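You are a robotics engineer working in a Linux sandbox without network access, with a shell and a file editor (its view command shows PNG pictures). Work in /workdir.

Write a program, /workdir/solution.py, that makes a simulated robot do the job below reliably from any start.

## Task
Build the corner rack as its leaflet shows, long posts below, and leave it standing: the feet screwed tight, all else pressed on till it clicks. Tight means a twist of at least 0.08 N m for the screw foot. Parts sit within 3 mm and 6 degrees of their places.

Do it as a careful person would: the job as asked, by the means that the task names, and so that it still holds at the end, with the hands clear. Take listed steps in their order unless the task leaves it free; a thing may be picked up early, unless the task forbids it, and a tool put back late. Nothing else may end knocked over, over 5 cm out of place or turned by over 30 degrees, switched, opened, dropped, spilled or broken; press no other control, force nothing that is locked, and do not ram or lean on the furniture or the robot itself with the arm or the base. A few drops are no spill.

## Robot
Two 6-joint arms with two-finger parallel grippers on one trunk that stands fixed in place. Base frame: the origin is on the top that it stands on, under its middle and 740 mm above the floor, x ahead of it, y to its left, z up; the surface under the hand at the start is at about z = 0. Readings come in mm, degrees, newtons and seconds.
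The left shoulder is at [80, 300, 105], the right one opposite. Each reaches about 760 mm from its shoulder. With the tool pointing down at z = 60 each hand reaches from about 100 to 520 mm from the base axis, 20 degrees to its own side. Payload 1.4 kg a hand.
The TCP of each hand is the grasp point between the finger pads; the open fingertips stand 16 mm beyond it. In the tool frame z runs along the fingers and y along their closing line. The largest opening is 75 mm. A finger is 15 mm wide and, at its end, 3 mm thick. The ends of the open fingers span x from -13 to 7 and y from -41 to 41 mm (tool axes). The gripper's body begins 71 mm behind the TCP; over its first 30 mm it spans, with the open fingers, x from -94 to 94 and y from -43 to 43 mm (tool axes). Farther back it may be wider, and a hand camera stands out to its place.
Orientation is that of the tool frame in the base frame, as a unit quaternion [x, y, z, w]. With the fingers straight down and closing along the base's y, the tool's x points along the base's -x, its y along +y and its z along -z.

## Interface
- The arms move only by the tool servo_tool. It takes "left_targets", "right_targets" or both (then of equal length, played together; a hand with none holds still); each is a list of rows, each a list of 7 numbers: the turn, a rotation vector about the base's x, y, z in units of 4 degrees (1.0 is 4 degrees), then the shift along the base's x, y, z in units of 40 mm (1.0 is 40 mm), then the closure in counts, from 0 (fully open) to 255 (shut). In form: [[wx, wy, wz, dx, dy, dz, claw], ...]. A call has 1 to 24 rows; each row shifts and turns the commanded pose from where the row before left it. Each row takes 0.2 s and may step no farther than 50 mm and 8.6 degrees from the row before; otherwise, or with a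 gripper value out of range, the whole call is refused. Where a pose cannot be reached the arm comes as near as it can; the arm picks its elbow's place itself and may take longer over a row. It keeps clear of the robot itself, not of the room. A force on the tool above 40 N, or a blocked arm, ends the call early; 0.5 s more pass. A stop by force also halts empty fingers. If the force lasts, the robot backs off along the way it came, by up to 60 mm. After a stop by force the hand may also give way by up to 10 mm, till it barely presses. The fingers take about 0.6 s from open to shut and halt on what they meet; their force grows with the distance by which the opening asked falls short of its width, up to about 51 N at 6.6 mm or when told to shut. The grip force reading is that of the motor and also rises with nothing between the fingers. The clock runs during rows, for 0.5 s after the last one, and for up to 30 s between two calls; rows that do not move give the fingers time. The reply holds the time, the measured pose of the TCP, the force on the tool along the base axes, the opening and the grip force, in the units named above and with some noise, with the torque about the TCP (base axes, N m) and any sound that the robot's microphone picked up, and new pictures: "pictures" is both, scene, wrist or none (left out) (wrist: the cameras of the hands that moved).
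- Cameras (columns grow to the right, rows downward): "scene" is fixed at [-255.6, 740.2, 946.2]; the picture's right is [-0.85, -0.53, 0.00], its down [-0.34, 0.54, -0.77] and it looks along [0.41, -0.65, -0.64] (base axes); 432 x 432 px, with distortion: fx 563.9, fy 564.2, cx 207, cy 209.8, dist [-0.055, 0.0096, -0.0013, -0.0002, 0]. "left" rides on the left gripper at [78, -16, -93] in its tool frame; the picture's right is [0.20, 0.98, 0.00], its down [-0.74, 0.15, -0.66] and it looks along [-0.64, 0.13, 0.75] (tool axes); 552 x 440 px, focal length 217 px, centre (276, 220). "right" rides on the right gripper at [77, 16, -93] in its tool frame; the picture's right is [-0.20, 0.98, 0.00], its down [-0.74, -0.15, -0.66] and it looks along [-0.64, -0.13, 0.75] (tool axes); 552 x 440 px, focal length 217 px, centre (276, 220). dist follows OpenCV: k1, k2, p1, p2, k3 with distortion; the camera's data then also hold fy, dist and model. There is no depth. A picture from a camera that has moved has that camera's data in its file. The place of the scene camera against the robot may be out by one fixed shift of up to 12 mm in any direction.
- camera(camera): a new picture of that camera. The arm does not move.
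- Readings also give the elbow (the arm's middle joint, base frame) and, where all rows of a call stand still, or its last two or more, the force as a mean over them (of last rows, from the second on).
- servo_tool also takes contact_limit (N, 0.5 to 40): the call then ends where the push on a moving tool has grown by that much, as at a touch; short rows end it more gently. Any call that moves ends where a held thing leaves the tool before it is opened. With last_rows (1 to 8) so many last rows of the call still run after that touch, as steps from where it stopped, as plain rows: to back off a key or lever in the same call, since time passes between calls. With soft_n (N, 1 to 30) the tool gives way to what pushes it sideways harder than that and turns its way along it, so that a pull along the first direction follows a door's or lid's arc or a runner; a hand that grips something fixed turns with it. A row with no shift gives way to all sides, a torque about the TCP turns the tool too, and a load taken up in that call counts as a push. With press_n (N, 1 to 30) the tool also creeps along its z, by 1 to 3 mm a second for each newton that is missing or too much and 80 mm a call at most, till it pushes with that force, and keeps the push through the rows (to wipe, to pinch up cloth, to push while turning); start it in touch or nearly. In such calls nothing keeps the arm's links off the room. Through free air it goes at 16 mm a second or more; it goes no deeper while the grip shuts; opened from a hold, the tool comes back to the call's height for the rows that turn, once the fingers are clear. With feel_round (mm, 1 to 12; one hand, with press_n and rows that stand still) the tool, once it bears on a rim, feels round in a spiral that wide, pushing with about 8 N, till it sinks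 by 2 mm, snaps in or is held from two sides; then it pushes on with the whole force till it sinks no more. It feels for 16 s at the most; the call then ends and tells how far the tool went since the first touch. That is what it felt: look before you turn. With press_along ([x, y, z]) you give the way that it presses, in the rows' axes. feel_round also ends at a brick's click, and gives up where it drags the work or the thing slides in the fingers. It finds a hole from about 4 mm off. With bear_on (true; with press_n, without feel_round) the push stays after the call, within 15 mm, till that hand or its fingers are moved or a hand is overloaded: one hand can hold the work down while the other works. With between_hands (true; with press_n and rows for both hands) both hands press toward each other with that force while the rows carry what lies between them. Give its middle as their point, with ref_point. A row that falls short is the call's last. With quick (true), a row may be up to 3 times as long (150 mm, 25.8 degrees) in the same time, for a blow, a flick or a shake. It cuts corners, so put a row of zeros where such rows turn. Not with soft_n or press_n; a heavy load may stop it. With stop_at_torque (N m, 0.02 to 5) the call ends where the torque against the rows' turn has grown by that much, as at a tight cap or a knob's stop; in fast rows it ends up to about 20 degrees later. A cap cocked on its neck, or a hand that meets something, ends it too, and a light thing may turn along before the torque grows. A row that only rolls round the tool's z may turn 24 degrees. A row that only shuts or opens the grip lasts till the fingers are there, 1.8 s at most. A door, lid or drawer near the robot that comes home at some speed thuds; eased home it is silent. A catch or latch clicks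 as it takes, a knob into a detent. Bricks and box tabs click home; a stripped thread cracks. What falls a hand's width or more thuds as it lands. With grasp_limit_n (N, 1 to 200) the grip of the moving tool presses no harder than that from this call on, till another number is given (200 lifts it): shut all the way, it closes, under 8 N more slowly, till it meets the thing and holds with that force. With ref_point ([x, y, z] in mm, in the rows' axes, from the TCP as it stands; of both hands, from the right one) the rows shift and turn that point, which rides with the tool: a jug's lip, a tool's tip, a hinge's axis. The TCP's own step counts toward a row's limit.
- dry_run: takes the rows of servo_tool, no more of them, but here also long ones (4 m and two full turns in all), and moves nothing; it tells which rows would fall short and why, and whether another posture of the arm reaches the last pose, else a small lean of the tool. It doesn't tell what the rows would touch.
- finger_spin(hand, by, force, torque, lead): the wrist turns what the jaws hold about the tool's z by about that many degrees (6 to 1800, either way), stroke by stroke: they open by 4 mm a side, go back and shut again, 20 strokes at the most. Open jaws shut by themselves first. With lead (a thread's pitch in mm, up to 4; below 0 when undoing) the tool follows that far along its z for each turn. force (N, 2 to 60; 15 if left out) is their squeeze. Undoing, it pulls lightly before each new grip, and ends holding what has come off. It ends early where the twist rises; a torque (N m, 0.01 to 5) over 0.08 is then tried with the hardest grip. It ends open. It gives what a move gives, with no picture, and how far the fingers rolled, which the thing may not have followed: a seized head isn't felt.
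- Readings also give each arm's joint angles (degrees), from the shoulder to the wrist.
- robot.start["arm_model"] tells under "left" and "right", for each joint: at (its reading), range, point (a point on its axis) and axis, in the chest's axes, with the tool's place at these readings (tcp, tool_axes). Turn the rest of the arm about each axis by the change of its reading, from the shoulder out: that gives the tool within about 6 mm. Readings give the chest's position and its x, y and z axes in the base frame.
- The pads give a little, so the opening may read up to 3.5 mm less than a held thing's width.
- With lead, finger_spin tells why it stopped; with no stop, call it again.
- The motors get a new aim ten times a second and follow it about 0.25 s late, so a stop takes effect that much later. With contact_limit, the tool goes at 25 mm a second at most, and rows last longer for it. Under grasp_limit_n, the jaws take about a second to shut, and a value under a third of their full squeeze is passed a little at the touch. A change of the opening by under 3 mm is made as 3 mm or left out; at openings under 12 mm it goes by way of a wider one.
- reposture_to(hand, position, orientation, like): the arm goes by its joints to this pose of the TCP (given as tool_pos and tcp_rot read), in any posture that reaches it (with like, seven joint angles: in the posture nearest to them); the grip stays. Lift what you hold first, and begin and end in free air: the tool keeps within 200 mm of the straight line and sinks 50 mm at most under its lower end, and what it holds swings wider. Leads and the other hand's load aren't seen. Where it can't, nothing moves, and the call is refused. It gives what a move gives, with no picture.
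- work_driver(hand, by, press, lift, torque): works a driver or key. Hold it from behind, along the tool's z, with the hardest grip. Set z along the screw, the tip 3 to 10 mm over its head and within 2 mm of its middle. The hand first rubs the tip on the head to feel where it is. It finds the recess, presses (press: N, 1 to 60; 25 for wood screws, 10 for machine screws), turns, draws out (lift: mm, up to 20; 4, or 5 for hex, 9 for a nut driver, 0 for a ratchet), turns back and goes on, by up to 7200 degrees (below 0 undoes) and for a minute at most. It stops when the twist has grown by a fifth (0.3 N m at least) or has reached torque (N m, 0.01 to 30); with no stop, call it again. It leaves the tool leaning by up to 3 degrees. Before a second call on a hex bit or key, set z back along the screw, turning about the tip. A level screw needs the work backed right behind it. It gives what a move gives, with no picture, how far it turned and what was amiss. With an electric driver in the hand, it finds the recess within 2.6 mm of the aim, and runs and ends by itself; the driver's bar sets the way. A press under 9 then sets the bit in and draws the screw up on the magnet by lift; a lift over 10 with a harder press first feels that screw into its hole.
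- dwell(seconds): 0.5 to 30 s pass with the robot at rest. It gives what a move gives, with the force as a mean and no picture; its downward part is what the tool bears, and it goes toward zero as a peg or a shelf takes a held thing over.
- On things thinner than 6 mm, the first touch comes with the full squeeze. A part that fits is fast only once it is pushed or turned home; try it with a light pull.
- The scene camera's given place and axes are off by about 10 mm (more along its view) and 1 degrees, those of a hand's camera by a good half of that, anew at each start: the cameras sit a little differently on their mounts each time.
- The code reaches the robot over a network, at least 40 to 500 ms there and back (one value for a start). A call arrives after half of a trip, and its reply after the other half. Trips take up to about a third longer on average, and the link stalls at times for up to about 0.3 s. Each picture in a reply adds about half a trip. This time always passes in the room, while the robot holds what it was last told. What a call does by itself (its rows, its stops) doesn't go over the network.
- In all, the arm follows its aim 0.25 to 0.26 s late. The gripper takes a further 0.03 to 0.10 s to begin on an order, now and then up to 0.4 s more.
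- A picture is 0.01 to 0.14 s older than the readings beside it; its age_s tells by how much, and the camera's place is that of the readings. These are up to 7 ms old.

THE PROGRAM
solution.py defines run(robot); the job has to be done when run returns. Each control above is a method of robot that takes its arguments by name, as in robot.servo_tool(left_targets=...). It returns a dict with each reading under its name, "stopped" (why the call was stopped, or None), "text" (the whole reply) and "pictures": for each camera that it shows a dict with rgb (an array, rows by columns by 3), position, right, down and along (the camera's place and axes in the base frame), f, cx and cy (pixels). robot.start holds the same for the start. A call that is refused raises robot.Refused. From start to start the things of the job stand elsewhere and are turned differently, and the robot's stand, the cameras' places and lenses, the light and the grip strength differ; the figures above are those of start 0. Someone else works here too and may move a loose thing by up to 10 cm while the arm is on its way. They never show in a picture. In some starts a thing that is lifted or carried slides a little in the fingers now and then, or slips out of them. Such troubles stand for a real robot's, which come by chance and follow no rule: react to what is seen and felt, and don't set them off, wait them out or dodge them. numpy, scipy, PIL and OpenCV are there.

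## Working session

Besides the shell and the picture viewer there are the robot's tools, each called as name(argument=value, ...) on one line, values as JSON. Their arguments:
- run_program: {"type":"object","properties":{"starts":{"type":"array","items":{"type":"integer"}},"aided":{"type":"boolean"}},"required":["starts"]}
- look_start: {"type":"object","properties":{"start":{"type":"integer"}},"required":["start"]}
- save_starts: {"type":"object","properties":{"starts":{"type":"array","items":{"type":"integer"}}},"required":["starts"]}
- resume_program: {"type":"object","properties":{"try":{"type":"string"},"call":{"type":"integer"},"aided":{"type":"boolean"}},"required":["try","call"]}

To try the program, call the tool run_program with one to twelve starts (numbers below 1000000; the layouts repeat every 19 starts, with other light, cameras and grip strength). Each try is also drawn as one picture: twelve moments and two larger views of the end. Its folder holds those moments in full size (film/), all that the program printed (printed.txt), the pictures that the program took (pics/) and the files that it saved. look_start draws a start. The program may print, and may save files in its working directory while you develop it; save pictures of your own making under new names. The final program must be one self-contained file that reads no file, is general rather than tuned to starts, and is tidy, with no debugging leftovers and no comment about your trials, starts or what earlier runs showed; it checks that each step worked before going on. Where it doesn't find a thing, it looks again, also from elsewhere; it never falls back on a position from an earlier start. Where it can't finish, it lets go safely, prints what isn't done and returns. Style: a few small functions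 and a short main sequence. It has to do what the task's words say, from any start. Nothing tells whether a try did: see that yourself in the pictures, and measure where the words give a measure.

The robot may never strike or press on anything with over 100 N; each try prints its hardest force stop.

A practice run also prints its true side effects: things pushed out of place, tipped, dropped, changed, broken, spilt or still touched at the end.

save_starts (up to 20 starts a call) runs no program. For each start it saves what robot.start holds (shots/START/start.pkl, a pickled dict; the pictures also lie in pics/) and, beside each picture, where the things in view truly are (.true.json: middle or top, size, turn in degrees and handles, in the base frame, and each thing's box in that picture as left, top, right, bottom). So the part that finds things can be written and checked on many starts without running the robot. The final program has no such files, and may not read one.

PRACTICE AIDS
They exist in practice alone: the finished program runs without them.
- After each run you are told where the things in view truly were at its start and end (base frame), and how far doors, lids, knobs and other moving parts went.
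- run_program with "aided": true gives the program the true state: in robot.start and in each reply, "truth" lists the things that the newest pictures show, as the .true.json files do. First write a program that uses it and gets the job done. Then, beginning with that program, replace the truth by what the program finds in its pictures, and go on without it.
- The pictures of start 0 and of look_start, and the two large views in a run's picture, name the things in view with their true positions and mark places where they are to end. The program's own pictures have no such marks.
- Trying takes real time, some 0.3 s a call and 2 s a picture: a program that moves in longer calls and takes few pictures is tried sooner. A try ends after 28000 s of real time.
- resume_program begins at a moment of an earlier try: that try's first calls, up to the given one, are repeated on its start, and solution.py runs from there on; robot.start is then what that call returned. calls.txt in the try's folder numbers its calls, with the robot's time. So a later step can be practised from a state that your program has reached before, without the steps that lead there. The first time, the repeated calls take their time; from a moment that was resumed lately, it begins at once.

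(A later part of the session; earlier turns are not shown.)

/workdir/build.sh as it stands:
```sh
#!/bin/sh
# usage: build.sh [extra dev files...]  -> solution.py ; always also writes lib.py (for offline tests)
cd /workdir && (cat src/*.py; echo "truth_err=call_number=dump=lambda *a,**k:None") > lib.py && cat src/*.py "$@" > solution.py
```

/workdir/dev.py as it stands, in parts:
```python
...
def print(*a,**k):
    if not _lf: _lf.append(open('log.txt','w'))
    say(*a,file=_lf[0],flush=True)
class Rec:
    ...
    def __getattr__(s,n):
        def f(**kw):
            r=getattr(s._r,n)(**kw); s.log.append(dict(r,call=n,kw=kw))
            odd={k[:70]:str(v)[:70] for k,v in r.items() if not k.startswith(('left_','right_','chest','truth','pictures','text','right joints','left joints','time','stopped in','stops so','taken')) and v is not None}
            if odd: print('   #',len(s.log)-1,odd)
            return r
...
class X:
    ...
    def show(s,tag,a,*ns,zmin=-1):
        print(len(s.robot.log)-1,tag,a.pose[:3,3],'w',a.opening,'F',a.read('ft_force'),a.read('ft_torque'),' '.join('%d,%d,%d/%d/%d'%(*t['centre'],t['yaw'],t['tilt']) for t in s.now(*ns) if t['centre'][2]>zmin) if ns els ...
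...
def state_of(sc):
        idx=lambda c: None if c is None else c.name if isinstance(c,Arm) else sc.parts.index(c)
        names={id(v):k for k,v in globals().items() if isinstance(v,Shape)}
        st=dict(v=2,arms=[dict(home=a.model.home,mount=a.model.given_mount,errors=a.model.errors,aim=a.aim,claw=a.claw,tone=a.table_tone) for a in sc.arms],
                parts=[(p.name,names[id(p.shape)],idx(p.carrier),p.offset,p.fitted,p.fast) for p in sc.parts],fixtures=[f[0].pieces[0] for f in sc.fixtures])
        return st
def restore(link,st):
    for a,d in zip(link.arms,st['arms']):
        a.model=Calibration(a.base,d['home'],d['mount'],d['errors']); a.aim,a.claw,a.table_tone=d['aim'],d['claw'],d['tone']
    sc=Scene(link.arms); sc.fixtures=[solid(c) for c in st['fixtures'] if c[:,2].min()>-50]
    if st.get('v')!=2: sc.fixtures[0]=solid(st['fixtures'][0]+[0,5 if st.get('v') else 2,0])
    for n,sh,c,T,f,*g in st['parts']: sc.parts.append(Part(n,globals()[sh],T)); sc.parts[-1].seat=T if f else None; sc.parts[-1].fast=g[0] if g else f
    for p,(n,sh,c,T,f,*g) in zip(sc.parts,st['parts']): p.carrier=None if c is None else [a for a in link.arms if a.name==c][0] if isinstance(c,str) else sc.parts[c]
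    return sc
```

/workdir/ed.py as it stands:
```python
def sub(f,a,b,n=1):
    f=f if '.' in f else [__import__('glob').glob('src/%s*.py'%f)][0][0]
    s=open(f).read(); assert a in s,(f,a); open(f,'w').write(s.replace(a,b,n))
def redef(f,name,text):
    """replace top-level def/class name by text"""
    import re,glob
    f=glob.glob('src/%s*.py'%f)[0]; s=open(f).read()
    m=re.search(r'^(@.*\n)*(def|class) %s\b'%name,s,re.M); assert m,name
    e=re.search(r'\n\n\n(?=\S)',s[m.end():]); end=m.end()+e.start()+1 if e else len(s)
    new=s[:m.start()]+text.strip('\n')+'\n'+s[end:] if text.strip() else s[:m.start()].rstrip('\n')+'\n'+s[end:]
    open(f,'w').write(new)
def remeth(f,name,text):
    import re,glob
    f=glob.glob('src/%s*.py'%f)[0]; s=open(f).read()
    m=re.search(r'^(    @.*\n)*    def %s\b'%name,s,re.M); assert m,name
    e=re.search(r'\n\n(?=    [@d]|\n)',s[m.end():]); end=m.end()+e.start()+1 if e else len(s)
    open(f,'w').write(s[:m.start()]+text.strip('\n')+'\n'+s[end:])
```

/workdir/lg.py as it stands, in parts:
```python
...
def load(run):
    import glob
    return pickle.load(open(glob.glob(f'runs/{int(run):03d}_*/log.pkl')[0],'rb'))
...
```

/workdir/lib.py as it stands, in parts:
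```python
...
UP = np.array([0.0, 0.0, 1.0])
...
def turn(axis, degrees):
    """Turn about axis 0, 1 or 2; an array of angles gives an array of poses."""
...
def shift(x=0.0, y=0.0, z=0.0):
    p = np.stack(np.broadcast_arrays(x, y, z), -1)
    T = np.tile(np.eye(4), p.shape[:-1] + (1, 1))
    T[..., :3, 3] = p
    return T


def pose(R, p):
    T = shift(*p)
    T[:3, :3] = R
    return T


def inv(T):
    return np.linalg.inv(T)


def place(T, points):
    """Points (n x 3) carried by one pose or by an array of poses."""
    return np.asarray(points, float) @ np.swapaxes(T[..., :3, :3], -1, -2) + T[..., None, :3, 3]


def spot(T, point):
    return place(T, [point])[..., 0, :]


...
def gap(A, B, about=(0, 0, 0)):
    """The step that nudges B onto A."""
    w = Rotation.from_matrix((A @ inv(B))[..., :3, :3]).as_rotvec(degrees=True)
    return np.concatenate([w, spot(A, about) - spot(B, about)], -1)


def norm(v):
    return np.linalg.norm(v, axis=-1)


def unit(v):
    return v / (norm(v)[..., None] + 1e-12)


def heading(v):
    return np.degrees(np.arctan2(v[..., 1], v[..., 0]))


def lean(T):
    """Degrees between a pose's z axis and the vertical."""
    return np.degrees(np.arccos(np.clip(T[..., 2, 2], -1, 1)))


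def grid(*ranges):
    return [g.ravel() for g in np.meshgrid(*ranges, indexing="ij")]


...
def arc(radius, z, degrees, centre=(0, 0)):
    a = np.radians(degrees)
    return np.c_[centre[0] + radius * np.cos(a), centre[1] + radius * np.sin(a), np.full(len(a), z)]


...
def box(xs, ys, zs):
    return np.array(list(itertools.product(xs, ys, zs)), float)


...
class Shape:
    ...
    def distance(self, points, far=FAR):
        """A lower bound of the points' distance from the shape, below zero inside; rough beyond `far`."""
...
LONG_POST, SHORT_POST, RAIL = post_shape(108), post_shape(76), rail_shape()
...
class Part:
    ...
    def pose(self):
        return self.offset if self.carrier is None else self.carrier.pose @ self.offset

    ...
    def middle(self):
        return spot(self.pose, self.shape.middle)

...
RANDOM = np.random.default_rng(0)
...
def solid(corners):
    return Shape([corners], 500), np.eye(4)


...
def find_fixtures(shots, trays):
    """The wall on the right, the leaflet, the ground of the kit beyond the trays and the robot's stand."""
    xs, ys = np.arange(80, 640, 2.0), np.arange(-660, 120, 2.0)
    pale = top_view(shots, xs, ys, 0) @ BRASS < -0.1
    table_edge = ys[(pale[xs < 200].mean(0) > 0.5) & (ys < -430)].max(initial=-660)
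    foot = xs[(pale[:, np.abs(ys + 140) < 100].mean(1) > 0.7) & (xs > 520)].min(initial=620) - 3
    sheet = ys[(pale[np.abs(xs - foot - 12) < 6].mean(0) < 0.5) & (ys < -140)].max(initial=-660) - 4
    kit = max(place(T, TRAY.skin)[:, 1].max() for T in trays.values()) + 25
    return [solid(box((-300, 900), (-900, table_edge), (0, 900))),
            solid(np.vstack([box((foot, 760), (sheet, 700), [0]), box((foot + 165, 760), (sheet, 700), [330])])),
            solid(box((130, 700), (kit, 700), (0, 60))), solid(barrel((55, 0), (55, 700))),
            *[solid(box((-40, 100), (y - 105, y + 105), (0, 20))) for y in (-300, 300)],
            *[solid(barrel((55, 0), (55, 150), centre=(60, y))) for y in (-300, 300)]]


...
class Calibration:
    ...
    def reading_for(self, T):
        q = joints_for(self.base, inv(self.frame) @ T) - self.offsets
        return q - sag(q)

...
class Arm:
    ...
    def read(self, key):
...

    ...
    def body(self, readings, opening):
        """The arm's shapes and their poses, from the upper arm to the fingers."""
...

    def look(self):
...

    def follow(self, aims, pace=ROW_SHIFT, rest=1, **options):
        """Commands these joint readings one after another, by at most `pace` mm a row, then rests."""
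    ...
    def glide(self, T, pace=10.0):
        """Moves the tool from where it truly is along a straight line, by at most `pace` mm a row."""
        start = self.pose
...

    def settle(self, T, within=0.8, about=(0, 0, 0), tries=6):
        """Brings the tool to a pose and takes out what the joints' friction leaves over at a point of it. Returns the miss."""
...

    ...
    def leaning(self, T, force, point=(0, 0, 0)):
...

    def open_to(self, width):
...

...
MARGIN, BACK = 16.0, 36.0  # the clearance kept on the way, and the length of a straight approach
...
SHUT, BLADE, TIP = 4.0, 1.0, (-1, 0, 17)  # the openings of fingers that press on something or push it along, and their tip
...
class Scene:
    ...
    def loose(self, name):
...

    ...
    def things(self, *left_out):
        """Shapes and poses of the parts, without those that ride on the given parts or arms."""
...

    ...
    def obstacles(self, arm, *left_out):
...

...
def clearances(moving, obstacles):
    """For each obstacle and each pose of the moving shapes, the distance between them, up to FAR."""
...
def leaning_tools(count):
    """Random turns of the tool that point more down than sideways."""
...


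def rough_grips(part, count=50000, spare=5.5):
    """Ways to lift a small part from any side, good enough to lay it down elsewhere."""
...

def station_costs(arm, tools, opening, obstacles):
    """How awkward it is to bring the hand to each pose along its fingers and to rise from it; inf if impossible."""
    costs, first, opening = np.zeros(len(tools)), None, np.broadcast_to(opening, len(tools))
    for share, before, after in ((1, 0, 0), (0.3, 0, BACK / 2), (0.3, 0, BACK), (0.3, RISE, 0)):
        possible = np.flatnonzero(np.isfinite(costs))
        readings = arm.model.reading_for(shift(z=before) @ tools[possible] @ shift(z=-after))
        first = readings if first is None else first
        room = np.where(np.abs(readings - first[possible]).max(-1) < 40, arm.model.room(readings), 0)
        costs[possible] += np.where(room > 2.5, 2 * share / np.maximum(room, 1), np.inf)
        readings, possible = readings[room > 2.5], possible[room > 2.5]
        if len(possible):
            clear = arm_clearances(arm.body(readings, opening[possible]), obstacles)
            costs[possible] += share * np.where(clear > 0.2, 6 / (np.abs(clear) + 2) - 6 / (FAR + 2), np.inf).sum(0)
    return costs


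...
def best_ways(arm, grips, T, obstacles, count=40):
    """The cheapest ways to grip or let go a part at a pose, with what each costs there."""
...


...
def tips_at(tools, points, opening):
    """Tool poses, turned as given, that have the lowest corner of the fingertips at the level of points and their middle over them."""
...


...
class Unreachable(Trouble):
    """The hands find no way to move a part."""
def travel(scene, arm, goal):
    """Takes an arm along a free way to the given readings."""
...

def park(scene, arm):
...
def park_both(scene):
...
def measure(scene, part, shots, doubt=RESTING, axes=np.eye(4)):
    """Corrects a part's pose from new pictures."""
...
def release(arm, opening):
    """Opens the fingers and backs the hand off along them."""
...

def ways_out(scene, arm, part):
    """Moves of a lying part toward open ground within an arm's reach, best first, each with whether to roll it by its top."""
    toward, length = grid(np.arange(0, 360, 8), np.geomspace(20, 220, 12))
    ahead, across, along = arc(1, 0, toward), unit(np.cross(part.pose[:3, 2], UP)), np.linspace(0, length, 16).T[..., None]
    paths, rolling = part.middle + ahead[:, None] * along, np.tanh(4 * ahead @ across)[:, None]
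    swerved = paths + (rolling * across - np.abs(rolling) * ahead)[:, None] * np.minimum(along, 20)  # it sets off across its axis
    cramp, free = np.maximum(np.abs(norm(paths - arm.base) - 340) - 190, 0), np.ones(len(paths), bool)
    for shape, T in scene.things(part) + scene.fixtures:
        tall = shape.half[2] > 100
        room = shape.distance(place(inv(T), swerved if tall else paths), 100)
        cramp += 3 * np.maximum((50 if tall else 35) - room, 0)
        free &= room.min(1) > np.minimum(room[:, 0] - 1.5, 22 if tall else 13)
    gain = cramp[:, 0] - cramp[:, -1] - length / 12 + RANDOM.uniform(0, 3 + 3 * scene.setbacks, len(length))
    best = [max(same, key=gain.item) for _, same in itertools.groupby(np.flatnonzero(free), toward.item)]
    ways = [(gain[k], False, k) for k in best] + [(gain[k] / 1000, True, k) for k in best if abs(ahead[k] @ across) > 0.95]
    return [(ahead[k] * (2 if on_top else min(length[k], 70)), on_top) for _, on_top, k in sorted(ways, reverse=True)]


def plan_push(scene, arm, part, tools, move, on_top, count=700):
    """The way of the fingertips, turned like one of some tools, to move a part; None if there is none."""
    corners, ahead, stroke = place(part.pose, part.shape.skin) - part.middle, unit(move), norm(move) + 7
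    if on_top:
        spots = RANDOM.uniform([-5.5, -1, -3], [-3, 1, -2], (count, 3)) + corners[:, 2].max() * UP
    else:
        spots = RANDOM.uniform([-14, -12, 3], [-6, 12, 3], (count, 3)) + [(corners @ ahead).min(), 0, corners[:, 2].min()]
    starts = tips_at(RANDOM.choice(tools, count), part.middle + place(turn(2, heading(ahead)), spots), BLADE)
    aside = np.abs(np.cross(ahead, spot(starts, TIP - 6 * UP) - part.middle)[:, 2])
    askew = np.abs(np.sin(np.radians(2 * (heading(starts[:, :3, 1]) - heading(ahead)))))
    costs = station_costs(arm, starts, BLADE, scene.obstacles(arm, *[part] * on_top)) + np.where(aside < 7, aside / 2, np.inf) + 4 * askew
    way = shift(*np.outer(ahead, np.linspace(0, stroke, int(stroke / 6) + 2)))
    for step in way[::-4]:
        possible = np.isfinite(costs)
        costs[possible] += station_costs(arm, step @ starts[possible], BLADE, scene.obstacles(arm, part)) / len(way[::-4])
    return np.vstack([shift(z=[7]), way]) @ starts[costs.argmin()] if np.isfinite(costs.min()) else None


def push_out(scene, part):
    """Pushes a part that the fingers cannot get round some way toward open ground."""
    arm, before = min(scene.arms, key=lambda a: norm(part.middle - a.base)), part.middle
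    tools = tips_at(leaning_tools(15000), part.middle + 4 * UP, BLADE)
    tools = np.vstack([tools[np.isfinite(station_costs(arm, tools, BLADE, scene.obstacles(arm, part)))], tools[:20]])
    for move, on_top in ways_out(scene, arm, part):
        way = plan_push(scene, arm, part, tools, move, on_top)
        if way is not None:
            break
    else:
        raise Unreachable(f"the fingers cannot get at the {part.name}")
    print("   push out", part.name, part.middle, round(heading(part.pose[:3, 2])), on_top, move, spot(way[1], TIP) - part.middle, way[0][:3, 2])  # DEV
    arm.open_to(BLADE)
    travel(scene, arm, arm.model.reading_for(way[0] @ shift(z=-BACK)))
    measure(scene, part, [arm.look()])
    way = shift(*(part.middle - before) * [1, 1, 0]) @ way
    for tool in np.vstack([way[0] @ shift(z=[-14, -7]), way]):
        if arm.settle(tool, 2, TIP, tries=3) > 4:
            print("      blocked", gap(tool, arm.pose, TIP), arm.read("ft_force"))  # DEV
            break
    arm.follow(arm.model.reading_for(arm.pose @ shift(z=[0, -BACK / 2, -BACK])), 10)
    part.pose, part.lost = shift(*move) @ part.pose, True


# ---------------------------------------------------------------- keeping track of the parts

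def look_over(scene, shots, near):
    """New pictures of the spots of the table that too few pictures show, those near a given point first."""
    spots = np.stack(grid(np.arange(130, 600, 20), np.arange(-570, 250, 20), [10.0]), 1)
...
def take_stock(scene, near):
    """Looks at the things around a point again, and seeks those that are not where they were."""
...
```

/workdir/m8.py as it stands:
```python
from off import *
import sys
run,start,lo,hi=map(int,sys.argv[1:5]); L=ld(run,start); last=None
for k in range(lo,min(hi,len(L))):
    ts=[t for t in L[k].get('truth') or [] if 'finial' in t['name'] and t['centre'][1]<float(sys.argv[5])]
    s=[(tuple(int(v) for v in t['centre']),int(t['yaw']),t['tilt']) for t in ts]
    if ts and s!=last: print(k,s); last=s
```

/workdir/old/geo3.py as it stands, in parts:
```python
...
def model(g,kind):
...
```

```bash
cd /workdir && cp -r src src_bak_ctx11 && cat > e1.py <<'E'
from ed import *
sub('d','(-900, table_edge), (0, 900)','(-900, table_edge - 5), (0, 900)')
redef('h_sk','ways_out','''
def ways_out(scene, arm, part):
    """Strokes that move a lying part toward open ground in an arm's reach, best first, each with whether to draw it by its top."""
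    toward, length = grid(np.arange(0, 360, 8), np.geomspace(10, 220, 15))
    ahead, across, along = arc(1, 0, toward), unit(np.cross(part.pose[:3, 2], UP)), np.linspace(0, length, 16).T[..., None]
    paths, rolling = part.middle + ahead[:, None] * along, (ahead @ across)[:, None]
    swerve = (np.tanh(4 * rolling) * across - np.tanh(4 * np.abs(rolling)) * ahead)[:, None] * np.minimum(along, 20)
    ways = []
    for on_top, moved in ((False, paths + swerve), (True, paths - rolling[:, None] * across * along / 2)):
        cramp, free = np.maximum(np.abs(norm(paths - arm.base) - 340) - 190, 0), length < 26 if on_top else length >= 20
        for shape, T in scene.things(part) + scene.fixtures:
            tall = shape.half[2] > 100
            room = shape.distance(place(inv(T), moved if tall or on_top else paths), 100)
            cramp += 3 * np.maximum((50 if tall else 35) - room, 0) + 20 * np.maximum(25 - room, 0) * (tall and on_top)
            free &= room.min(1) > np.minimum(room[:, 0] - 1.5, 24 if tall else 13)
        gain = cramp[:, 0] - cramp[:, -1] - length / 12 + RANDOM.uniform(0, 3 + 3 * scene.setbacks, len(length))
        best = [max(same, key=gain.item) for _, same in itertools.groupby(np.flatnonzero(free), toward.item)]
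        ways += [(gain[k], on_top, k) for k in best]
    return [(ahead[k] * min(length[k], 70), on_top) for _, on_top, k in sorted(ways, reverse=True)]
''')
redef('h_sk','plan_push','''
def plan_push(scene, arm, part, tools, move, on_top, count=700):
    """The way of the fingertips, turned like one of some tools, to move a part; None if there is none."""
    corners, ahead, tools = place(part.pose, part.shape.skin), unit(move), RANDOM.choice(tools, count)
    if on_top:
        across, top = unit(np.cross(part.pose[:3, 2], UP)), corners[corners[:, 2] > corners[:, 2].max() - 0.5].mean(0)
        starts, stroke = tips_at(tools, top - across * (across @ move) / 4 + tools[:, :3, 2] * [6, 6, 0], BLADE), norm(move)
    else:
        spots = RANDOM.uniform([-14, -12, 3], [-6, 12, 3], (count, 3)) + [((corners - part.middle) @ ahead).min(), 0, corners[:, 2].min()]
        starts, stroke = tips_at(tools, part.middle * [1, 1, 0] + place(turn(2, heading(ahead)), spots), BLADE), norm(move) + 7
    aside = np.abs(np.cross(ahead, spot(starts, TIP - 6 * UP) - part.middle)[:, 2]) * (not on_top)
    askew = np.abs(np.sin(np.radians(2 * (heading(starts[:, :3, 1]) - heading(tools[:, :3, 2] if on_top else ahead)))))
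    costs = station_costs(arm, starts, BLADE, scene.obstacles(arm, *[part] * on_top)) + np.where(aside < 7, aside / 2, np.inf) + 4 * askew
    way = shift(*np.outer(ahead, np.linspace(0, stroke, int(stroke / 6) + 2)))
    for step in way[::-4]:
        possible = np.isfinite(costs)
        costs[possible] += station_costs(arm, step @ starts[possible], BLADE, scene.obstacles(arm, part)) / len(way[::-4])
    return way @ starts[costs.argmin()] if np.isfinite(costs.min()) else None
''')
redef('h_sk','push_out','''
def push_out(scene, part):
    """Pushes or draws a part that the fingers cannot get round some way toward open ground."""
    arm, before = min(scene.arms, key=lambda a: norm(part.middle - a.base)), part.middle
    tools = tips_at(leaning_tools(15000), part.middle + 8 * UP, BLADE)
    tools = np.vstack([tools[np.isfinite(station_costs(arm, tools, BLADE, scene.obstacles(arm, part)))], tools[:20]])
    for move, on_top in ways_out(scene, arm, part):
        way = plan_push(scene, arm, part, tools, move, on_top)
        if way is not None:
            break
    else:
        raise Unreachable(f"the fingers cannot get at the {part.name}")
    print("   push out", part.name, part.middle, round(heading(part.pose[:3, 2])), on_top, move, spot(way[0], TIP) - part.middle, way[0][:3, 2])  # DEV
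    arm.open_to(BLADE)
    travel(scene, arm, arm.model.reading_for(way[0] @ shift(z=7 - BACK)))
    measure(scene, part, [arm.look()])
    way = shift(*(part.middle - before) * [1, 1, 0]) @ way
    for tool in np.vstack([shift(z=5) @ way[0] @ shift(z=[-14, -7, 0]), way[:0 if on_top else None]]):
        if arm.settle(tool, 1.5 if on_top else 2, TIP, tries=3) > 4:
            print("      blocked", gap(tool, arm.pose, TIP), arm.read("ft_force"))  # DEV
            break
    else:
        if on_top:
            arm.follow(arm.leaning(way, -6 * UP, TIP) + arm.lead, 3)
            print("      drawn", gap(arm.pose, way[-1], TIP), arm.read("ft_force"))  # DEV
    arm.follow(arm.model.reading_for(arm.pose @ shift(z=[0, -BACK / 2, -BACK])), 10)
    part.pose, part.lost = shift(*move) @ part.pose, True
''')
sub('dev.py',"st=dict(v=2,","st=dict(v=3,")
sub('dev.py',"if st.get('v')!=2: sc.fixtures[0]=solid(st['fixtures'][0]+[0,5 if st.get('v') else 2,0])","sc.fixtures[0]=solid(st['fixtures'][0]+[0,{3:0,2:-5,1:0,None:-3}[st.get('v')],0])")
# keep memory low: drop pictures from the in-memory log unless wanted
sub('dev.py',"r=getattr(s._r,n)(**kw); s.log.append(dict(r,call=n,kw=kw))","r=getattr(s._r,n)(**kw); s.log.append(dict(r,call=n,kw=kw,pictures={k:dict(p,rgb=None,png=cv2.imencode('.jpg',p['rgb'],[1,97])[1]) for k,p in (r.get('pictures') or {}).items()}))")
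E
python3 e1.py; cat lg.py; sed -n 60,90p off.py
cat > x1.py <<'E'
def experiment(robot):
    x=X(robot); sc=x.scene; a=x.R; wall=solid(box((-300,900),(-900,-560),(0,900)))
    part=min(sc.loose('finial'),key=lambda p:p.middle[1])
    a.open_to(BLADE)
    for px,pz,rng in ((420,22,(27,33)),(260,22,(30,40)),(200,8,(30,40))):
        tools=tips_at(leaning_tools(30000),np.array([px,-549.0,pz]),BLADE); c=station_costs(a,tools,BLADE,sc.obstacles(a))
        T=tools[c.argmin()]; print('tool',c.min(),T[:3,:3].T.round(2).tolist(),180-lean(T))
        if not np.isfinite(c.min()): continue
        travel(sc,a,a.model.reading_for(T@shift(z=-BACK))); a.settle(T@shift(z=-10),1.5,TIP); a.settle(T,0.8,TIP); lead=a.lead
        for d in np.arange(0,16,1.5):
            G=shift(y=-d)@T; a.follow([a.model.reading_for(G)+lead],2)
            cl=[float(clearances([(s,P[None])],[wall])[0,0].round(1)) for s,P in a.body(a.reading,a.opening)[2:]]
            print(d,gap(a.pose,G,TIP),a.read('ft_force'),cl)
            if norm(np.array(a.read('ft_force')))>7: break
        release(a,BLADE)
    park(sc,a)
    for k in range(4):
        x.show('before',a,'finial'); push_out(sc,part); x.show('after',a,'finial'); park_both(sc); take_stock(sc,part.middle)
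        g=rough_grips(part,20000); print('grip cost',best_ways(a,g,part.pose,sc.obstacles(a,part),1).style)
E
python3 st.py 38:74:12 38:71:13
```

```text
import pickle,sys,numpy as np
from PIL import Image, ImageDraw
def load(run):
    import glob
    return pickle.load(open(glob.glob(f'runs/{int(run):03d}_*/log.pkl')[0],'rb'))
def montage(ims,out,cols=3,sc=1,labels=None):
    ims=[Image.fromarray(np.ascontiguousarray(i)) for i in ims]
    ims=[i.resize((int(i.width*sc),int(i.height*sc)),Image.LANCZOS) for i in ims]
    w=max(i.width for i in ims);h=max(i.height for i in ims)
    W=Image.new('RGB',(w*cols,h*((len(ims)+cols-1)//cols)))
    for k,i in enumerate(ims):
        if labels: ImageDraw.Draw(i).text((3,3),str(labels[k]),fill=(255,255,0))
        W.paste(i,(w*(k%cols),h*(k//cols)))
    W.save(out)
def ld(run,s):
    return pickle.load(open(f'runs/{int(run):03d}_start{s}/log.pkl','rb'))
    L=ld(run,start)
    if 'left' not in (L[0].get('pictures') or {}) or 'left_tool_pos' not in L[0]: L[0]=pickle.load(open('shots/0/start.pkl','rb'))
    link=Link(FR(L)); link.state=dict(link.state)
    st=pickle.load(open(f'runs/{run:03d}_start{start}/state_{tag}.pkl','rb'))
    src=open('dev.py').read(); ns=dict(vars(lib)); exec(src[src.index('def restore'):],ns)
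    sc=ns['restore'](link,st)
    for a in link.arms: put(a,a.aim)
    return sc,link.arms,L
def stock(start):
    import lib
    link=Link(FR([pickle.load(open(f'shots/{start}/start.pkl','rb'))])); link.state=dict(link.state)
    st=pickle.load(open(f'cache/stock_{start}.pkl','rb'))
    src=open('dev.py').read(); ns=dict(vars(lib)); exec(src[src.index('def restore'):],ns)
    sc=ns['restore'](link,st)
    for a in link.arms: put(a,polar(a,*PARKED))
    return sc,*link.arms
def stocked(): return sorted(int(f[6:-4]) for f in os.listdir('cache') if f.startswith('stock_'))
def replay(run,start,tag,ks):
    """scene as at a mark, and shots of given calls"""
    sc,arms,L=from_state(run,start,tag); link=arms[0].link; out=[]
    for k in ks:
        link.state=next(L[j] for j in range(k,0,-1) if 'left_tool_pos' in L[j]); n=L[k]['kw']['camera']
        s=Shot([a for a in arms if a.name==n][0],L[k]['pictures'][n]['rgb']); s.truth=L[k].get('truth'); s.k=k; s.state=link.state; out.append(s)
    return sc,out,L
def overlay(s,shape,T,col=(0,255,0)):
    p,n=(sharp_edges if shape.tint is None else outline)(s,shape,T,[]); return s.project(place(T,p)),col
runs/038_start74 call 784 time 1604.3
runs/038_start71 call 812 time 1603.2
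```

```bash
cd /workdir && cat > e2.py <<'E'
from ed import *
sub('h_sk','length < 26 if on_top','length < 20 if on_top')
sub('lg.py',"    return pickle.load(open(f'runs/{int(run):03d}_start{s}/log.pkl','rb'))","""    L=pickle.load(open(f'runs/{int(run):03d}_start{s}/log.pkl','rb'))
    import cv2
    for r in L:
        for p in (r.get('pictures') or {}).values():
            if 'png' in p: p['rgb']=cv2.imdecode(p['png'],1)
    return L""")
sub('g','''def station_costs(arm, tools, opening, obstacles):
    """How awkward it is to bring the hand to each pose along its fingers and to rise from it; inf if impossible."""
    costs, first, opening = np.zeros(len(tools)), None, np.broadcast_to(opening, len(tools))
''','''def station_costs(arm, tools, opening, obstacles):
    """How awkward it is to bring the hand to each pose along its fingers and to rise from it; inf if impossible."""
    costs, first, opening = np.zeros(len(tools)), None, np.broadcast_to(opening, len(tools))
    if len(tools) > 1000:
        return np.concatenate([station_costs(arm, tools[k:k + 1000], opening[k:k + 1000], obstacles) for k in range(0, len(tools), 1000)])
''')
E
python3 e2.py && ./build.sh dev.py state.py x1.py && grep -n "class Cloud" -A42 src/d_find.py
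```

```text
77:class Cloud:
78-    """The voxels of a region that have a colour in the pictures that show them, known things left out."""
79-
80-    def __init__(self, shots, tint, low, high, known):
81-        axes = [np.arange(a, b, VOXEL) for a, b in zip(low, high)]
82-        points, self.shots, self.low, self.size = np.stack(grid(*axes), 1), shots, np.array(low), list(map(len, axes))
83-        votes = np.array([on_mask(s, tinted(s, tint), points) for s in shots])
84-        self.likely = votes.sum(0) >= 2
85-        self.points, self.votes = points[self.likely], votes[:, self.likely]
86-        self.seen = np.array([s.sees(self.points, known) for s in shots])
87-        for shape, T in known:
88-            if shape.tint is tint:
89-                self.remove(shape, T)
90-
91-    def remove(self, shape, T):
92-        self.seen &= ~np.array([on_mask(s, silhouette(s, shape, T), self.points) for s in self.shots])
93-
94-    def search(self, shape):
95-        """Distinct poses at which a shape fills the cloud, best first."""
96-        share = np.clip(2 * (self.votes & self.seen).sum(0) / (self.seen.sum(0) + 1.0) - 0.7, 0, 1)
97-        if (share > 0.3).sum() < 10:
98-            return []
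99-        volume, count = np.zeros(self.size), 40000
100-        volume.ravel()[self.likely] = share
101-        core = shape.middle + RANDOM.uniform(-1, 1, (8000, 3)) * shape.half
102-        core, volume = core[shape.distance(core) < -1.5][:60], gaussian_filter(volume, 0.7)
103-        yaw, tilt = RANDOM.uniform(0, 360, (2, count))
104-        poses = shift(*RANDOM.choice(self.points[share > 0.3], count).T) @ turn(2, yaw) @ turn(1, tilt)
105-        poses, scores = climb(lambda T: look_up(volume, self.low, place(T, core - shape.middle)).mean(-1),
106-                              poses @ shift(*(shape.middle - RANDOM.choice(core, count)).T), [2, 2, 2, 0.6, 0.6, 0.6])
107-        found = []
108-        for T in poses[scores > 0.15] @ shift(*-shape.middle):
109-            if all(shape.distance(place(inv(other) @ T, core)).mean() > 1 for other in found):
110-                found.append(T)
111-        return found[:4]
112-
113-
114-def rested(shape, T):
115-    """A pose in which a small part nearly lies on the table, made to lie there on its nearest broad side."""
116-    corners = np.vstack(shape.pieces)
117-    if shape.tint is None or shape is RAIL and lean(T) < 30 or place(T, corners)[:, 2].min() > 3.5:
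118-        return T
119-    hull = ConvexHull(corners)
```

resume_program(try="038_start74", call=784, aided=true)

```text
start 74: the program ran to its end; ended at 1991 s after 215 calls; force stops 0; side effects: none; picture: runs/039_start74/film.png
truly, at the start (base frame, mm): grey corner tray middle [374.0, -182.0, 15.0], turned 94.0 degrees; screw foot middle [220.0, -334.0, 23.0], turned -93.0 degrees; screw foot middle [217.0, -390.0, 23.0], turned -93.0 degrees; screw foot middle [214.0, -446.0, 23.0], turned -93.0 degrees; long post middle [388.0, -343.0, 59.0], turned -93.0 degrees; long post middle [385.0, -399.0, 59.0], turned -93.0 degrees; long post middle [382.0, -455.0, 59.0], turned -93.0 degrees; pink corner tray middle [166.0, -28.0, 15.0], turned -81.0 degrees; short post middle [332.0, -340.0, 43.0], turned -93.0 degrees; short post middle [329.0, -396.0, 43.0], turned -93.0 degrees; short post middle [326.0, -452.0, 43.0], turned -93.0 degrees; white corner tray middle [430.0, 121.0, 15.0], turned -87.0 degrees; post finial middle [545.0, -493.0, 11.0], turned -96.0 degrees; post finial middle [344.0, -537.0, 11.0], turned 73.0 degrees; guard rail middle [436.0, -402.0, 30.0], turned -93.0 degrees; drawer knob middle [380.0, 270.0, 20.0], turned -90.0 degrees
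truly, at the end (base frame, mm): grey corner tray middle [419.0, -122.0, 31.0], turned -118.0 degrees; screw foot middle [474.0, -153.0, 14.0], turned 47.0 degrees; screw foot middle [351.0, -189.0, 14.0], turned 149.0 degrees; long post middle [474.0, -153.0, 86.0], turned -73.0 degrees; long post middle [351.0, -189.0, 86.0], turned -59.0 degrees; pink corner tray middle [419.0, -123.0, 141.0], turned -118.0 degrees; short post middle [474.0, -153.0, 181.0], turned -58.0 degrees; short post middle [352.0, -189.0, 180.0], turned -74.0 degrees; white corner tray middle [419.0, -123.0, 220.0], turned -118.0 degrees; post finial middle [474.0, -153.0, 239.0], turned -111.0 degrees; post finial middle [545.0, -493.0, 11.0], turned -96.0 degrees; post finial middle [256.0, -516.0, 10.0], turned 174.0 degrees; guard rail middle [436.0, -402.0, 30.0], turned -93.0 degrees; drawer knob middle [380.0, 270.0, 20.0], turned -90.0 degrees; little drawer middle [270.0, 264.0, 19.0], turned -180.0 degrees; post block middle [322.0, -396.0, 11.0], turned -93.0 degrees
calls 216 real 159
```

```bash
cd /workdir && cut -c1-190 runs/039_start74/log.txt; python3 m8.py 39 74 0 2000 -510 | cut -c1-50 | paste - - - -
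```

```text
tool 1.380746377052961 [[-0.91, 0.0, -0.42], [0.22, 0.85, -0.47], [0.35, -0.52, -0.78]] 39.08852064940612
0.0 [ 0.1 -0.1  0.1  0.5  0.  -0.4] [-1.3, 0.4, -0.8] [25.0, 25.0, 25.0, 25.0, 12.8, 11.0, 8.9]
1.5 [ 0.1 -0.1  0.   0.1  0.8 -0.5] [-0.7, 0.5, 1.1] [25.0, 25.0, 25.0, 25.0, 12.0, 10.3, 8.1]
3.0 [ 0.2  0.   0.1 -0.4  1.9 -0.9] [-0.6, 1.9, 0.0] [25.0, 25.0, 25.0, 25.0, 11.4, 9.9, 7.7]
4.5 [ 0.2  0.   0.1 -0.4  3.3 -1. ] [-1.7, 1.1, 0.2] [25.0, 25.0, 25.0, 25.0, 11.3, 9.8, 7.6]
6.0 [ 0.5  0.2  0.3 -0.4  4.6 -1. ] [-3.0, 2.6, -0.4] [25.0, 25.0, 25.0, 25.0, 10.5, 9.6, 7.4]
7.5 [ 0.9  0.2  0.4 -0.3  6.  -1.1] [-2.6, 4.2, 1.0] [25.0, 25.0, 25.0, 25.0, 9.9, 9.5, 7.3]
9.0 [ 0.9  0.2  0.4 -0.3  7.4 -1.1] [-2.1, 4.0, 2.2] [25.0, 25.0, 25.0, 25.0, 9.8, 9.4, 7.2]
10.5 [ 1.1  0.2  0.6 -0.3  8.9 -1.1] [-3.3, 4.0, 1.3] [25.0, 25.0, 25.0, 25.0, 9.4, 9.4, 7.2]
12.0 [ 1.4  0.4  0.8 -0.4 10.2 -1.2] [-3.3, 4.9, 1.2] [25.0, 25.0, 25.0, 25.0, 8.6, 9.2, 7.0]
13.5 [ 1.5  0.4  0.8 -0.6 11.6 -1.2] [-3.2, 6.1, 2.7] [25.0, 25.0, 25.0, 25.0, 8.3, 9.1, 6.8]
tool 1.2756907357381098 [[-0.98, -0.0, -0.22], [0.13, 0.79, -0.6], [0.17, -0.61, -0.77]] 39.64613026222685
0.0 [ 0.1 -0.2 -0.   0.4 -0.1  1.4] [0.7, -1.4, 0.8] [25.0, 25.0, 25.0, 25.0, 22.9, 10.9, 9.0]
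1.5 [ 0.1 -0.2 -0.2 -0.3  0.7  1.2] [1.5, 1.3, 1.4] [25.0, 25.0, 25.0, 25.0, 22.3, 10.2, 8.4]
3.0 [ 0.2 -0.1 -0.  -0.3  2.2  1.2] [0.2, 2.9, 0.9] [25.0, 25.0, 25.0, 25.0, 22.0, 10.1, 8.3]
4.5 [ 0.2  0.   0.  -0.4  3.6  1. ] [0.5, 4.7, 1.4] [25.0, 25.0, 25.0, 25.0, 21.9, 10.0, 8.2]
6.0 [ 0.3 -0.1  0.1 -0.4  5.   1. ] [0.0, 5.2, 2.6] [25.0, 25.0, 25.0, 25.0, 21.6, 10.0, 8.1]
7.5 [ 0.6 -0.   0.3 -0.4  6.4  1.1] [-1.7, 7.2, 3.4] [25.0, 25.0, 25.0, 25.0, 21.0, 9.8, 8.0]
tool 1.7470133426550452 [[-0.99, -0.01, -0.12], [0.06, 0.83, -0.55], [0.11, -0.55, -0.83]] 34.390773992602675
0.0 [ 0.   0.   0.  -0.2 -0.3  0.7] [0.8, 1.1, 2.1] [25.0, 25.0, 25.0, 25.0, 16.0, 10.6, 8.6]
1.5 [ 0.  -0.1  0.1 -0.3  1.1  0.6] [0.5, 3.4, 2.5] [25.0, 25.0, 25.0, 25.0, 15.9, 10.5, 8.5]
3.0 [ 0.2 -0.1  0.1 -0.2  2.7  0.3] [-1.3, 4.7, 4.1] [25.0, 25.0, 25.0, 25.0, 15.7, 10.6, 8.5]
4.5 [ 0.6  0.   0.2 -0.3  3.7 -0.4] [-0.3, 6.5, 4.3] [25.0, 23.7, 25.0, 25.0, 14.5, 10.1, 8.1]
51 before [ 308.9 -300.1  199.6] w 0.0 F [-2.1, -1.7, -2.5] [-0.05, -0.03, 0.02] 474,-153,239/-111/0 545,-493,11/-96/90 344,-537,11/73/90
   push out finial [ 342.1 -534.6   10.4] -102 True [ 0.7 19.4  0. ] [ 1.  -4.4 12.3] [ 0.3 -0.5 -0.8]
   measure finial q0.70 h40 [ 0.3 -0.  -0.4  1.8 -3.5  0.1] err -0,-1,-0
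      drawn [ 0.2  0.8 -0.2 -3.4 -1.6 -3.4] [0.4, -1.0, 5.2]
60 after [ 325.4 -497.4   57.8] w 0.0 F [0.5, -0.4, -1.3] [0.01, -0.02, 0.01] 474,-153,239/-111/0 545,-493,11/-96/90 344,-536,11/162/90
   seek: lost [] 9
grip cost []
84 before [ 311.1 -297.3  198.6] w 0.0 F [-1.8, 0.5, -1.8] [0.02, -0.02, 0.05] 474,-153,239/-111/0 545,-493,11/-96/90 344,-536,11/162/90
   push out finial [ 343.2 -537.7   10.4] -106 True [ 0.7 19.4  0. ] [ 1.6 -4.6 12.4] [ 0.3 -0.5 -0.8]
   measure finial q0.83 h49 [-0.5  0.1 -1.3  0.6 -0.2  0. ] err -0,-2,-1
      drawn [-0.1  1.4 -0.7 -6.9 -2.5 -2.4] [-0.3, -0.7, 5.8]
97 after [ 321.5 -500.3   58.6] w 0.0 F [-0.3, -1.0, -1.6] [-0.01, 0.01, 0.0] 474,-153,239/-111/0 545,-493,11/-96/90 339,-534,11/157/90
   seek: lost [] 9
grip cost []
120 before [ 311.2 -301.   199.9] w 0.0 F [1.3, -0.4, 0.2] [0.04, 0.03, 0.06] 474,-153,239/-111/0 545,-493,11/-96/90 339,-534,11/157/90
   push out finial [ 336.8 -533.    10.4] -112 True [ 0.7 19.4  0. ] [ 2.1 -5.3 12.8] [ 0.4 -0.6 -0.7]
   measure finial q0.70 h42 [-0.3  0.1  1.8  1.3 -2.3  0.1] err -1,-1,-0
      drawn [-0.1  1.9 -0.7 -6.4 -3.3 -2.6] [-1.2, -0.9, 5.9]
129 after [ 315.2 -492.1   56.3] w 0.0 F [0.6, 0.0, -1.4] [-0.05, 0.0, 0.01] 474,-153,239/-111/0 545,-493,11/-96/90 331,-530,11/154/90
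   seek: lost [] 9
grip cost [8.6]
154 before [ 311.2 -299.9  200.2] w 0.0 F [1.7, -1.0, 1.5] [0.0, -0.01, -0.02] 474,-153,239/-111/0 545,-493,11/-96/90 331,-530,11/154/90
   push out finial [ 330.5 -530.5   10.4] -118 False [-68.5  14.6   0. ] [ 22.4 -11.5  -4.1] [ 0.2 -0.5 -0.9]
   measure finial q0.77 h54 [ 0.2 -0.1  1.1  0.9 -2.3 -0. ] err 0,-3,-1
      blocked [-0.5 -0.7  0.   3.6 -1.9  2.8] [1.0, -0.1, -0.5]
189 after [ 266.1 -502.9   45.5] w 0.0 F [0.1, -2.0, -1.2] [-0.01, -0.01, 0.04] 474,-153,239/-111/0 545,-493,11/-96/90 256,-516,10/174/90
   seek: lost [] 9
grip cost [5.3]
0 [((344, -537, 11), 73, 90)]	59 [((343, -531, 11), 107, 68)]	60 [((344, -536, 11), 162, 90)]	96 [((340, -530, 11), 131, 69)]
97 [((339, -534, 11), 157, 90)]	128 [((334, -528, 11), 149, 74)]	129 [((331, -530, 11), 154, 90)]	164 [((332, -530, 10), 154, 90)]
165 [((330, -530, 10), 154, 90)]	166 [((326, -528, 10), 156, 90)]	167 [((324, -527, 10), 158, 90)]	168 [((319, -528, 10), 160, 90)]
169 [((315, -528, 10), 164, 90)]	170 [((313, -528, 10), 165, 90)]	171 [((299, -524, 10), 170, 90)]	172 [((298, -524, 10), 170, 90)]
176 [((297, -524, 10), 169, 90)]	177 [((288, -522, 10), 169, 90)]	178 [((285, -522, 10), 169, 90)]	179 [((279, -520, 10), 169, 90)]
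180 [((279, -520, 10), 170, 90)]	182 [((278, -520, 10), 170, 90)]	183 [((274, -520, 10), 168, 90)]	185 [((273, -520, 10), 168, 90)]
186 [((263, -517, 10), 171, 90)]	187 [((260, -517, 10), 172, 90)]	189 [((256, -516, 10), 174, 90)]	
```

```bash
cd /workdir && cat > e3.py <<'E'
from ed import *
sub('d','(-900, table_edge - 5), (0, 900)','(-900, table_edge), (0, 900)')
sub('dev.py',"{3:0,2:-5,1:0,None:-3}","{3:5,2:0,1:5,None:2}")
sub('dev.py',"st=dict(v=3,","st=dict(v=2,")
redef('h_sk','ways_out','''
def ways_out(scene, arm, part):
    """Moves of a lying part toward open ground within an arm's reach, best first, each with whether to roll it by its top."""
    toward, length = grid(np.arange(0, 360, 8), np.geomspace(20, 220, 12))
    ahead, across, along = arc(1, 0, toward), unit(np.cross(part.pose[:3, 2], UP)), np.linspace(0, length, 16).T[..., None]
    paths, rolling = part.middle + ahead[:, None] * along, np.tanh(4 * ahead @ across)[:, None]
    swerved = paths + (rolling * across - np.abs(rolling) * ahead)[:, None] * np.minimum(along, 20)  # it sets off across its axis
    cramp, free = np.maximum(np.abs(norm(paths - arm.base) - 340) - 190, 0), np.ones(len(paths), bool)
    for shape, T in scene.things(part) + scene.fixtures:
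        tall = shape.half[2] > 100
        room = shape.distance(place(inv(T), swerved if tall else paths), 100)
        cramp += 3 * np.maximum((50 if tall else 35) - room, 0)
        free &= room.min(1) > np.minimum(room[:, 0] - 1.5, 22 if tall else 13)
    gain = cramp[:, 0] - cramp[:, -1] - length / 12 + RANDOM.uniform(0, 3 + 3 * scene.setbacks, len(length))
    best = [max(same, key=gain.item) for _, same in itertools.groupby(np.flatnonzero(free), toward.item)]
    ways = [(ahead[k] * min(length[k], 35 if off_wall(scene, part) < 35 else 70), False) for k in sorted(best, key=gain.item)[::-1]]
    roll = [(across * np.sign(across[1]), True)] * (part.shape is not RAIL)
    return roll + ways if off_wall(scene, part) < 23 and abs(across[1]) > 0.45 else ways + roll
''')
sub('h_sk','def ways_out(','''def off_wall(scene, part):
    """How far the middle of a part is from the wall on the right."""
    return scene.fixtures[0][0].distance(part.middle[None])[0]


def ways_out(''')
redef('h_sk','plan_push','''
def plan_push(scene, arm, part, tools, move, on_top, count=700):
    """The way of the fingertips, turned like one of some tools, to move a part; None if there is none."""
    skin, ahead, tools = place(part.pose, part.shape.skin), unit(move), RANDOM.choice(tools, count)
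    if on_top:
        top, radius = skin[skin[:, 2] > skin[:, 2].max() - 0.5].mean(0), part.shape.half[0]
        behind = RANDOM.uniform(-0.4, 0.5, count) * radius
        starts = tips_at(tools, top - np.outer(behind, ahead) + tools[:, :3, 2] * [6, 6, 0] + RANDOM.uniform(-2, 2, (count, 3)) * [1, 1, 0], BLADE)
        costs, strokes = -behind, 2 * (behind + 0.6 * radius)
    else:
        centre = skin.mean(0) - [0, 4 * (off_wall(scene, part) < 35), 0]  # pushed on the wall's side, it turns away from the wall
        spots = RANDOM.uniform([-14, -12, 3], [-6, 12, max(centre[2] - 3, 3)], (count, 3)) + [((skin - centre) @ ahead).min(), 0, 0]
        starts = tips_at(tools, centre * [1, 1, 0] + skin[:, 2].min() * UP + place(turn(2, heading(ahead)), spots), BLADE)
        offsets = spot(starts, TIP) - centre
        aside = np.abs(np.cross(ahead, offsets - tools[:, :3, 2] * (offsets[:, 2] / tools[:, 2, 2])[:, None])[:, 2])
        costs, strokes = np.where(aside < 12, aside, np.inf), np.full(count, norm(move) + 7)
    costs += 4 * np.abs(np.sin(np.radians(2 * (heading(tools[:, :3, 1]) - heading(ahead)))))
    costs += station_costs(arm, starts, BLADE, scene.obstacles(arm, *[part] * on_top))
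    for share in (1, 0.65, 0.3):
        possible = np.isfinite(costs)
        ends = shift(*np.outer(ahead, share * strokes[possible])) @ starts[possible]
        costs[possible] += station_costs(arm, ends, BLADE, scene.obstacles(arm, part)) / 3
    best = costs.argmin()
    return shift(*np.outer(ahead, np.arange(0, strokes[best] + 2, 4))) @ starts[best] if np.isfinite(costs[best]) else None
''')
redef('h_sk','push_out','''
def push_out(scene, part):
    """Pushes or rolls a part that the fingers cannot get round some way toward open ground."""
    arm, before = min(scene.arms, key=lambda a: norm(part.middle - a.base)), part.middle
    tools = tips_at(leaning_tools(15000), part.middle + [0, max(12 - off_wall(scene, part), 0), 4], BLADE)
    tools = np.vstack([tools[np.isfinite(station_costs(arm, tools, BLADE, scene.obstacles(arm, part)))], tools[:20]])
    for move, on_top in ways_out(scene, arm, part):
        way = plan_push(scene, arm, part, tools, move, on_top)
        if way is not None:
            break
    else:
        raise Unreachable(f"the fingers cannot get at the {part.name}")
    print("   push out", part.name, part.middle, round(heading(part.pose[:3, 2])), on_top, move, spot(way[0], TIP) - part.middle, way[0][:3, 2], len(way))  # DEV
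    arm.open_to(BLADE)
    travel(scene, arm, arm.model.reading_for(way[0] @ shift(z=-BACK)))
    measure(scene, part, [arm.look()])
    way = shift(*(part.middle - before) * [1, 1, 0]) @ way
    for tool in [way[0] @ shift(z=-14), way[0] @ shift(z=-7), shift(z=4 * on_top) @ way[0]]:
        arm.settle(tool, 1.5, TIP, tries=3)
    if on_top:
        arm.follow(arm.leaning(way, -5 * UP, TIP) + arm.lead, 3)
        print("      rolled", gap(arm.pose, way[-1], TIP), arm.read("ft_force"))  # DEV
    for tool in [] if on_top else way[1:]:
        if norm(arm.read("ft_force")) < 7:
            arm.glide(tool, 3)
            print("      pushed", gap(arm.pose, tool, TIP), arm.read("ft_force"))  # DEV
    arm.follow(arm.model.reading_for(arm.pose @ shift(z=[0, -BACK / 2, -BACK])), 10)
    part.pose, part.lost = shift(*move) @ part.pose, True
''')
E
python3 e3.py; cat > x1.py <<'E'
def experiment(robot):
    x=X(robot); sc=x.scene; a=x.R
    part=min(sc.loose('finial'),key=lambda p:p.middle[1])
    if globals().get('RESTOCK'): park_both(sc); part.lost=True; take_stock(sc,part.middle)
    for k in range(9):
        g=rough_grips(part,30000); c=best_ways(a,g,part.pose,sc.obstacles(a,part),1).style; print('grip cost',c)
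        if len(c) and c[0]<9: break
        push_out(sc,part); x.show('after',a,'finial'); park_both(sc); take_stock(sc,part.middle)
E
./build.sh dev.py state.py x1.py
```

```text
(no output)
```

resume_program(try="038_start74", call=784, aided=true)

```text
start 74: the program ran to its end; ended at 1765 s after 86 calls; force stops 0; side effects: none; picture: runs/040_start74/film.png
truly, at the start (base frame, mm): grey corner tray middle [374.0, -182.0, 15.0], turned 94.0 degrees; screw foot middle [220.0, -334.0, 23.0], turned -93.0 degrees; screw foot middle [217.0, -390.0, 23.0], turned -93.0 degrees; screw foot middle [214.0, -446.0, 23.0], turned -93.0 degrees; long post middle [388.0, -343.0, 59.0], turned -93.0 degrees; long post middle [385.0, -399.0, 59.0], turned -93.0 degrees; long post middle [382.0, -455.0, 59.0], turned -93.0 degrees; pink corner tray middle [166.0, -28.0, 15.0], turned -81.0 degrees; short post middle [332.0, -340.0, 43.0], turned -93.0 degrees; short post middle [329.0, -396.0, 43.0], turned -93.0 degrees; short post middle [326.0, -452.0, 43.0], turned -93.0 degrees; white corner tray middle [430.0, 121.0, 15.0], turned -87.0 degrees; post finial middle [545.0, -493.0, 11.0], turned -96.0 degrees; post finial middle [344.0, -537.0, 11.0], turned 73.0 degrees; guard rail middle [436.0, -402.0, 30.0], turned -93.0 degrees; drawer knob middle [380.0, 270.0, 20.0], turned -90.0 degrees
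truly, at the end (base frame, mm): grey corner tray middle [419.0, -122.0, 31.0], turned -118.0 degrees; screw foot middle [474.0, -153.0, 14.0], turned 47.0 degrees; screw foot middle [438.0, -30.0, 14.0], turned 27.0 degrees; screw foot middle [351.0, -189.0, 14.0], turned 149.0 degrees; long post middle [474.0, -153.0, 86.0], turned -73.0 degrees; long post middle [351.0, -189.0, 86.0], turned -59.0 degrees; pink corner tray middle [419.0, -123.0, 141.0], turned -118.0 degrees; short post middle [474.0, -153.0, 181.0], turned -58.0 degrees; short post middle [352.0, -189.0, 180.0], turned -74.0 degrees; white corner tray middle [419.0, -123.0, 220.0], turned -118.0 degrees; post finial middle [474.0, -153.0, 239.0], turned -111.0 degrees; post finial middle [545.0, -493.0, 11.0], turned -96.0 degrees; post finial middle [266.0, -523.0, 11.0], turned 177.0 degrees; guard rail middle [436.0, -402.0, 30.0], turned -93.0 degrees; drawer knob middle [380.0, 270.0, 20.0], turned -90.0 degrees; little drawer middle [270.0, 264.0, 19.0], turned -180.0 degrees
calls 87 real 61
```

resume_program(try="038_start71", call=812, aided=true)

```text
start 71: the program ran to its end; ended at 2289 s after 354 calls; force stops 0; side effects: none; picture: runs/041_start71/film.png
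truly, at the start (base frame, mm): grey corner tray middle [339.0, -160.0, 15.0], turned 88.0 degrees; screw foot middle [186.0, -360.0, 23.0], turned -91.0 degrees; screw foot middle [185.0, -416.0, 23.0], turned -91.0 degrees; screw foot middle [184.0, -472.0, 23.0], turned -91.0 degrees; long post middle [354.0, -363.0, 59.0], turned -91.0 degrees; long post middle [353.0, -419.0, 59.0], turned -91.0 degrees; long post middle [352.0, -475.0, 59.0], turned -91.0 degrees; pink corner tray middle [170.0, 66.0, 15.0], turned 175.0 degrees; short post middle [298.0, -362.0, 43.0], turned -91.0 degrees; short post middle [297.0, -418.0, 43.0], turned -91.0 degrees; short post middle [296.0, -474.0, 43.0], turned -91.0 degrees; white corner tray middle [437.0, 81.0, 15.0], turned -89.0 degrees; post finial middle [385.0, -302.0, 11.0], turned 103.0 degrees; post finial middle [285.0, -539.0, 11.0], turned 172.0 degrees; post finial middle [469.0, -184.0, 11.0], turned 156.0 degrees; guard rail middle [404.0, -420.0, 30.0], turned -91.0 degrees
truly, at the end (base frame, mm): grey corner tray middle [421.0, -138.0, 31.0], turned -91.0 degrees; screw foot middle [396.0, -47.0, 14.0], turned 31.0 degrees; screw foot middle [392.0, -227.0, 14.0], turned 125.0 degrees; long post middle [392.0, -227.0, 86.0], turned -106.0 degrees; long post middle [396.0, -47.0, 86.0], turned -17.0 degrees; pink corner tray middle [421.0, -138.0, 141.0], turned -91.0 degrees; short post middle [485.0, -139.0, 181.0], turned -32.0 degrees; short post middle [392.0, -227.0, 180.0], turned -61.0 degrees; white corner tray middle [421.0, -138.0, 220.0], turned -91.0 degrees; post finial middle [392.0, -228.0, 239.0], turned -155.0 degrees; post finial middle [218.0, -512.0, 10.0], turned 96.0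 degrees; post finial middle [485.0, -139.0, 239.0], turned 64.0 degrees; guard rail middle [404.0, -420.0, 29.0], turned -91.0 degrees; drawer knob middle [380.0, 270.0, 20.0], turned -90.0 degrees; little drawer middle [270.0, 264.0, 19.0], turned -180.0 degrees; little drawer middle [270.0, 386.0, 19.0], turned -180.0 degrees
calls 355 real 311
```

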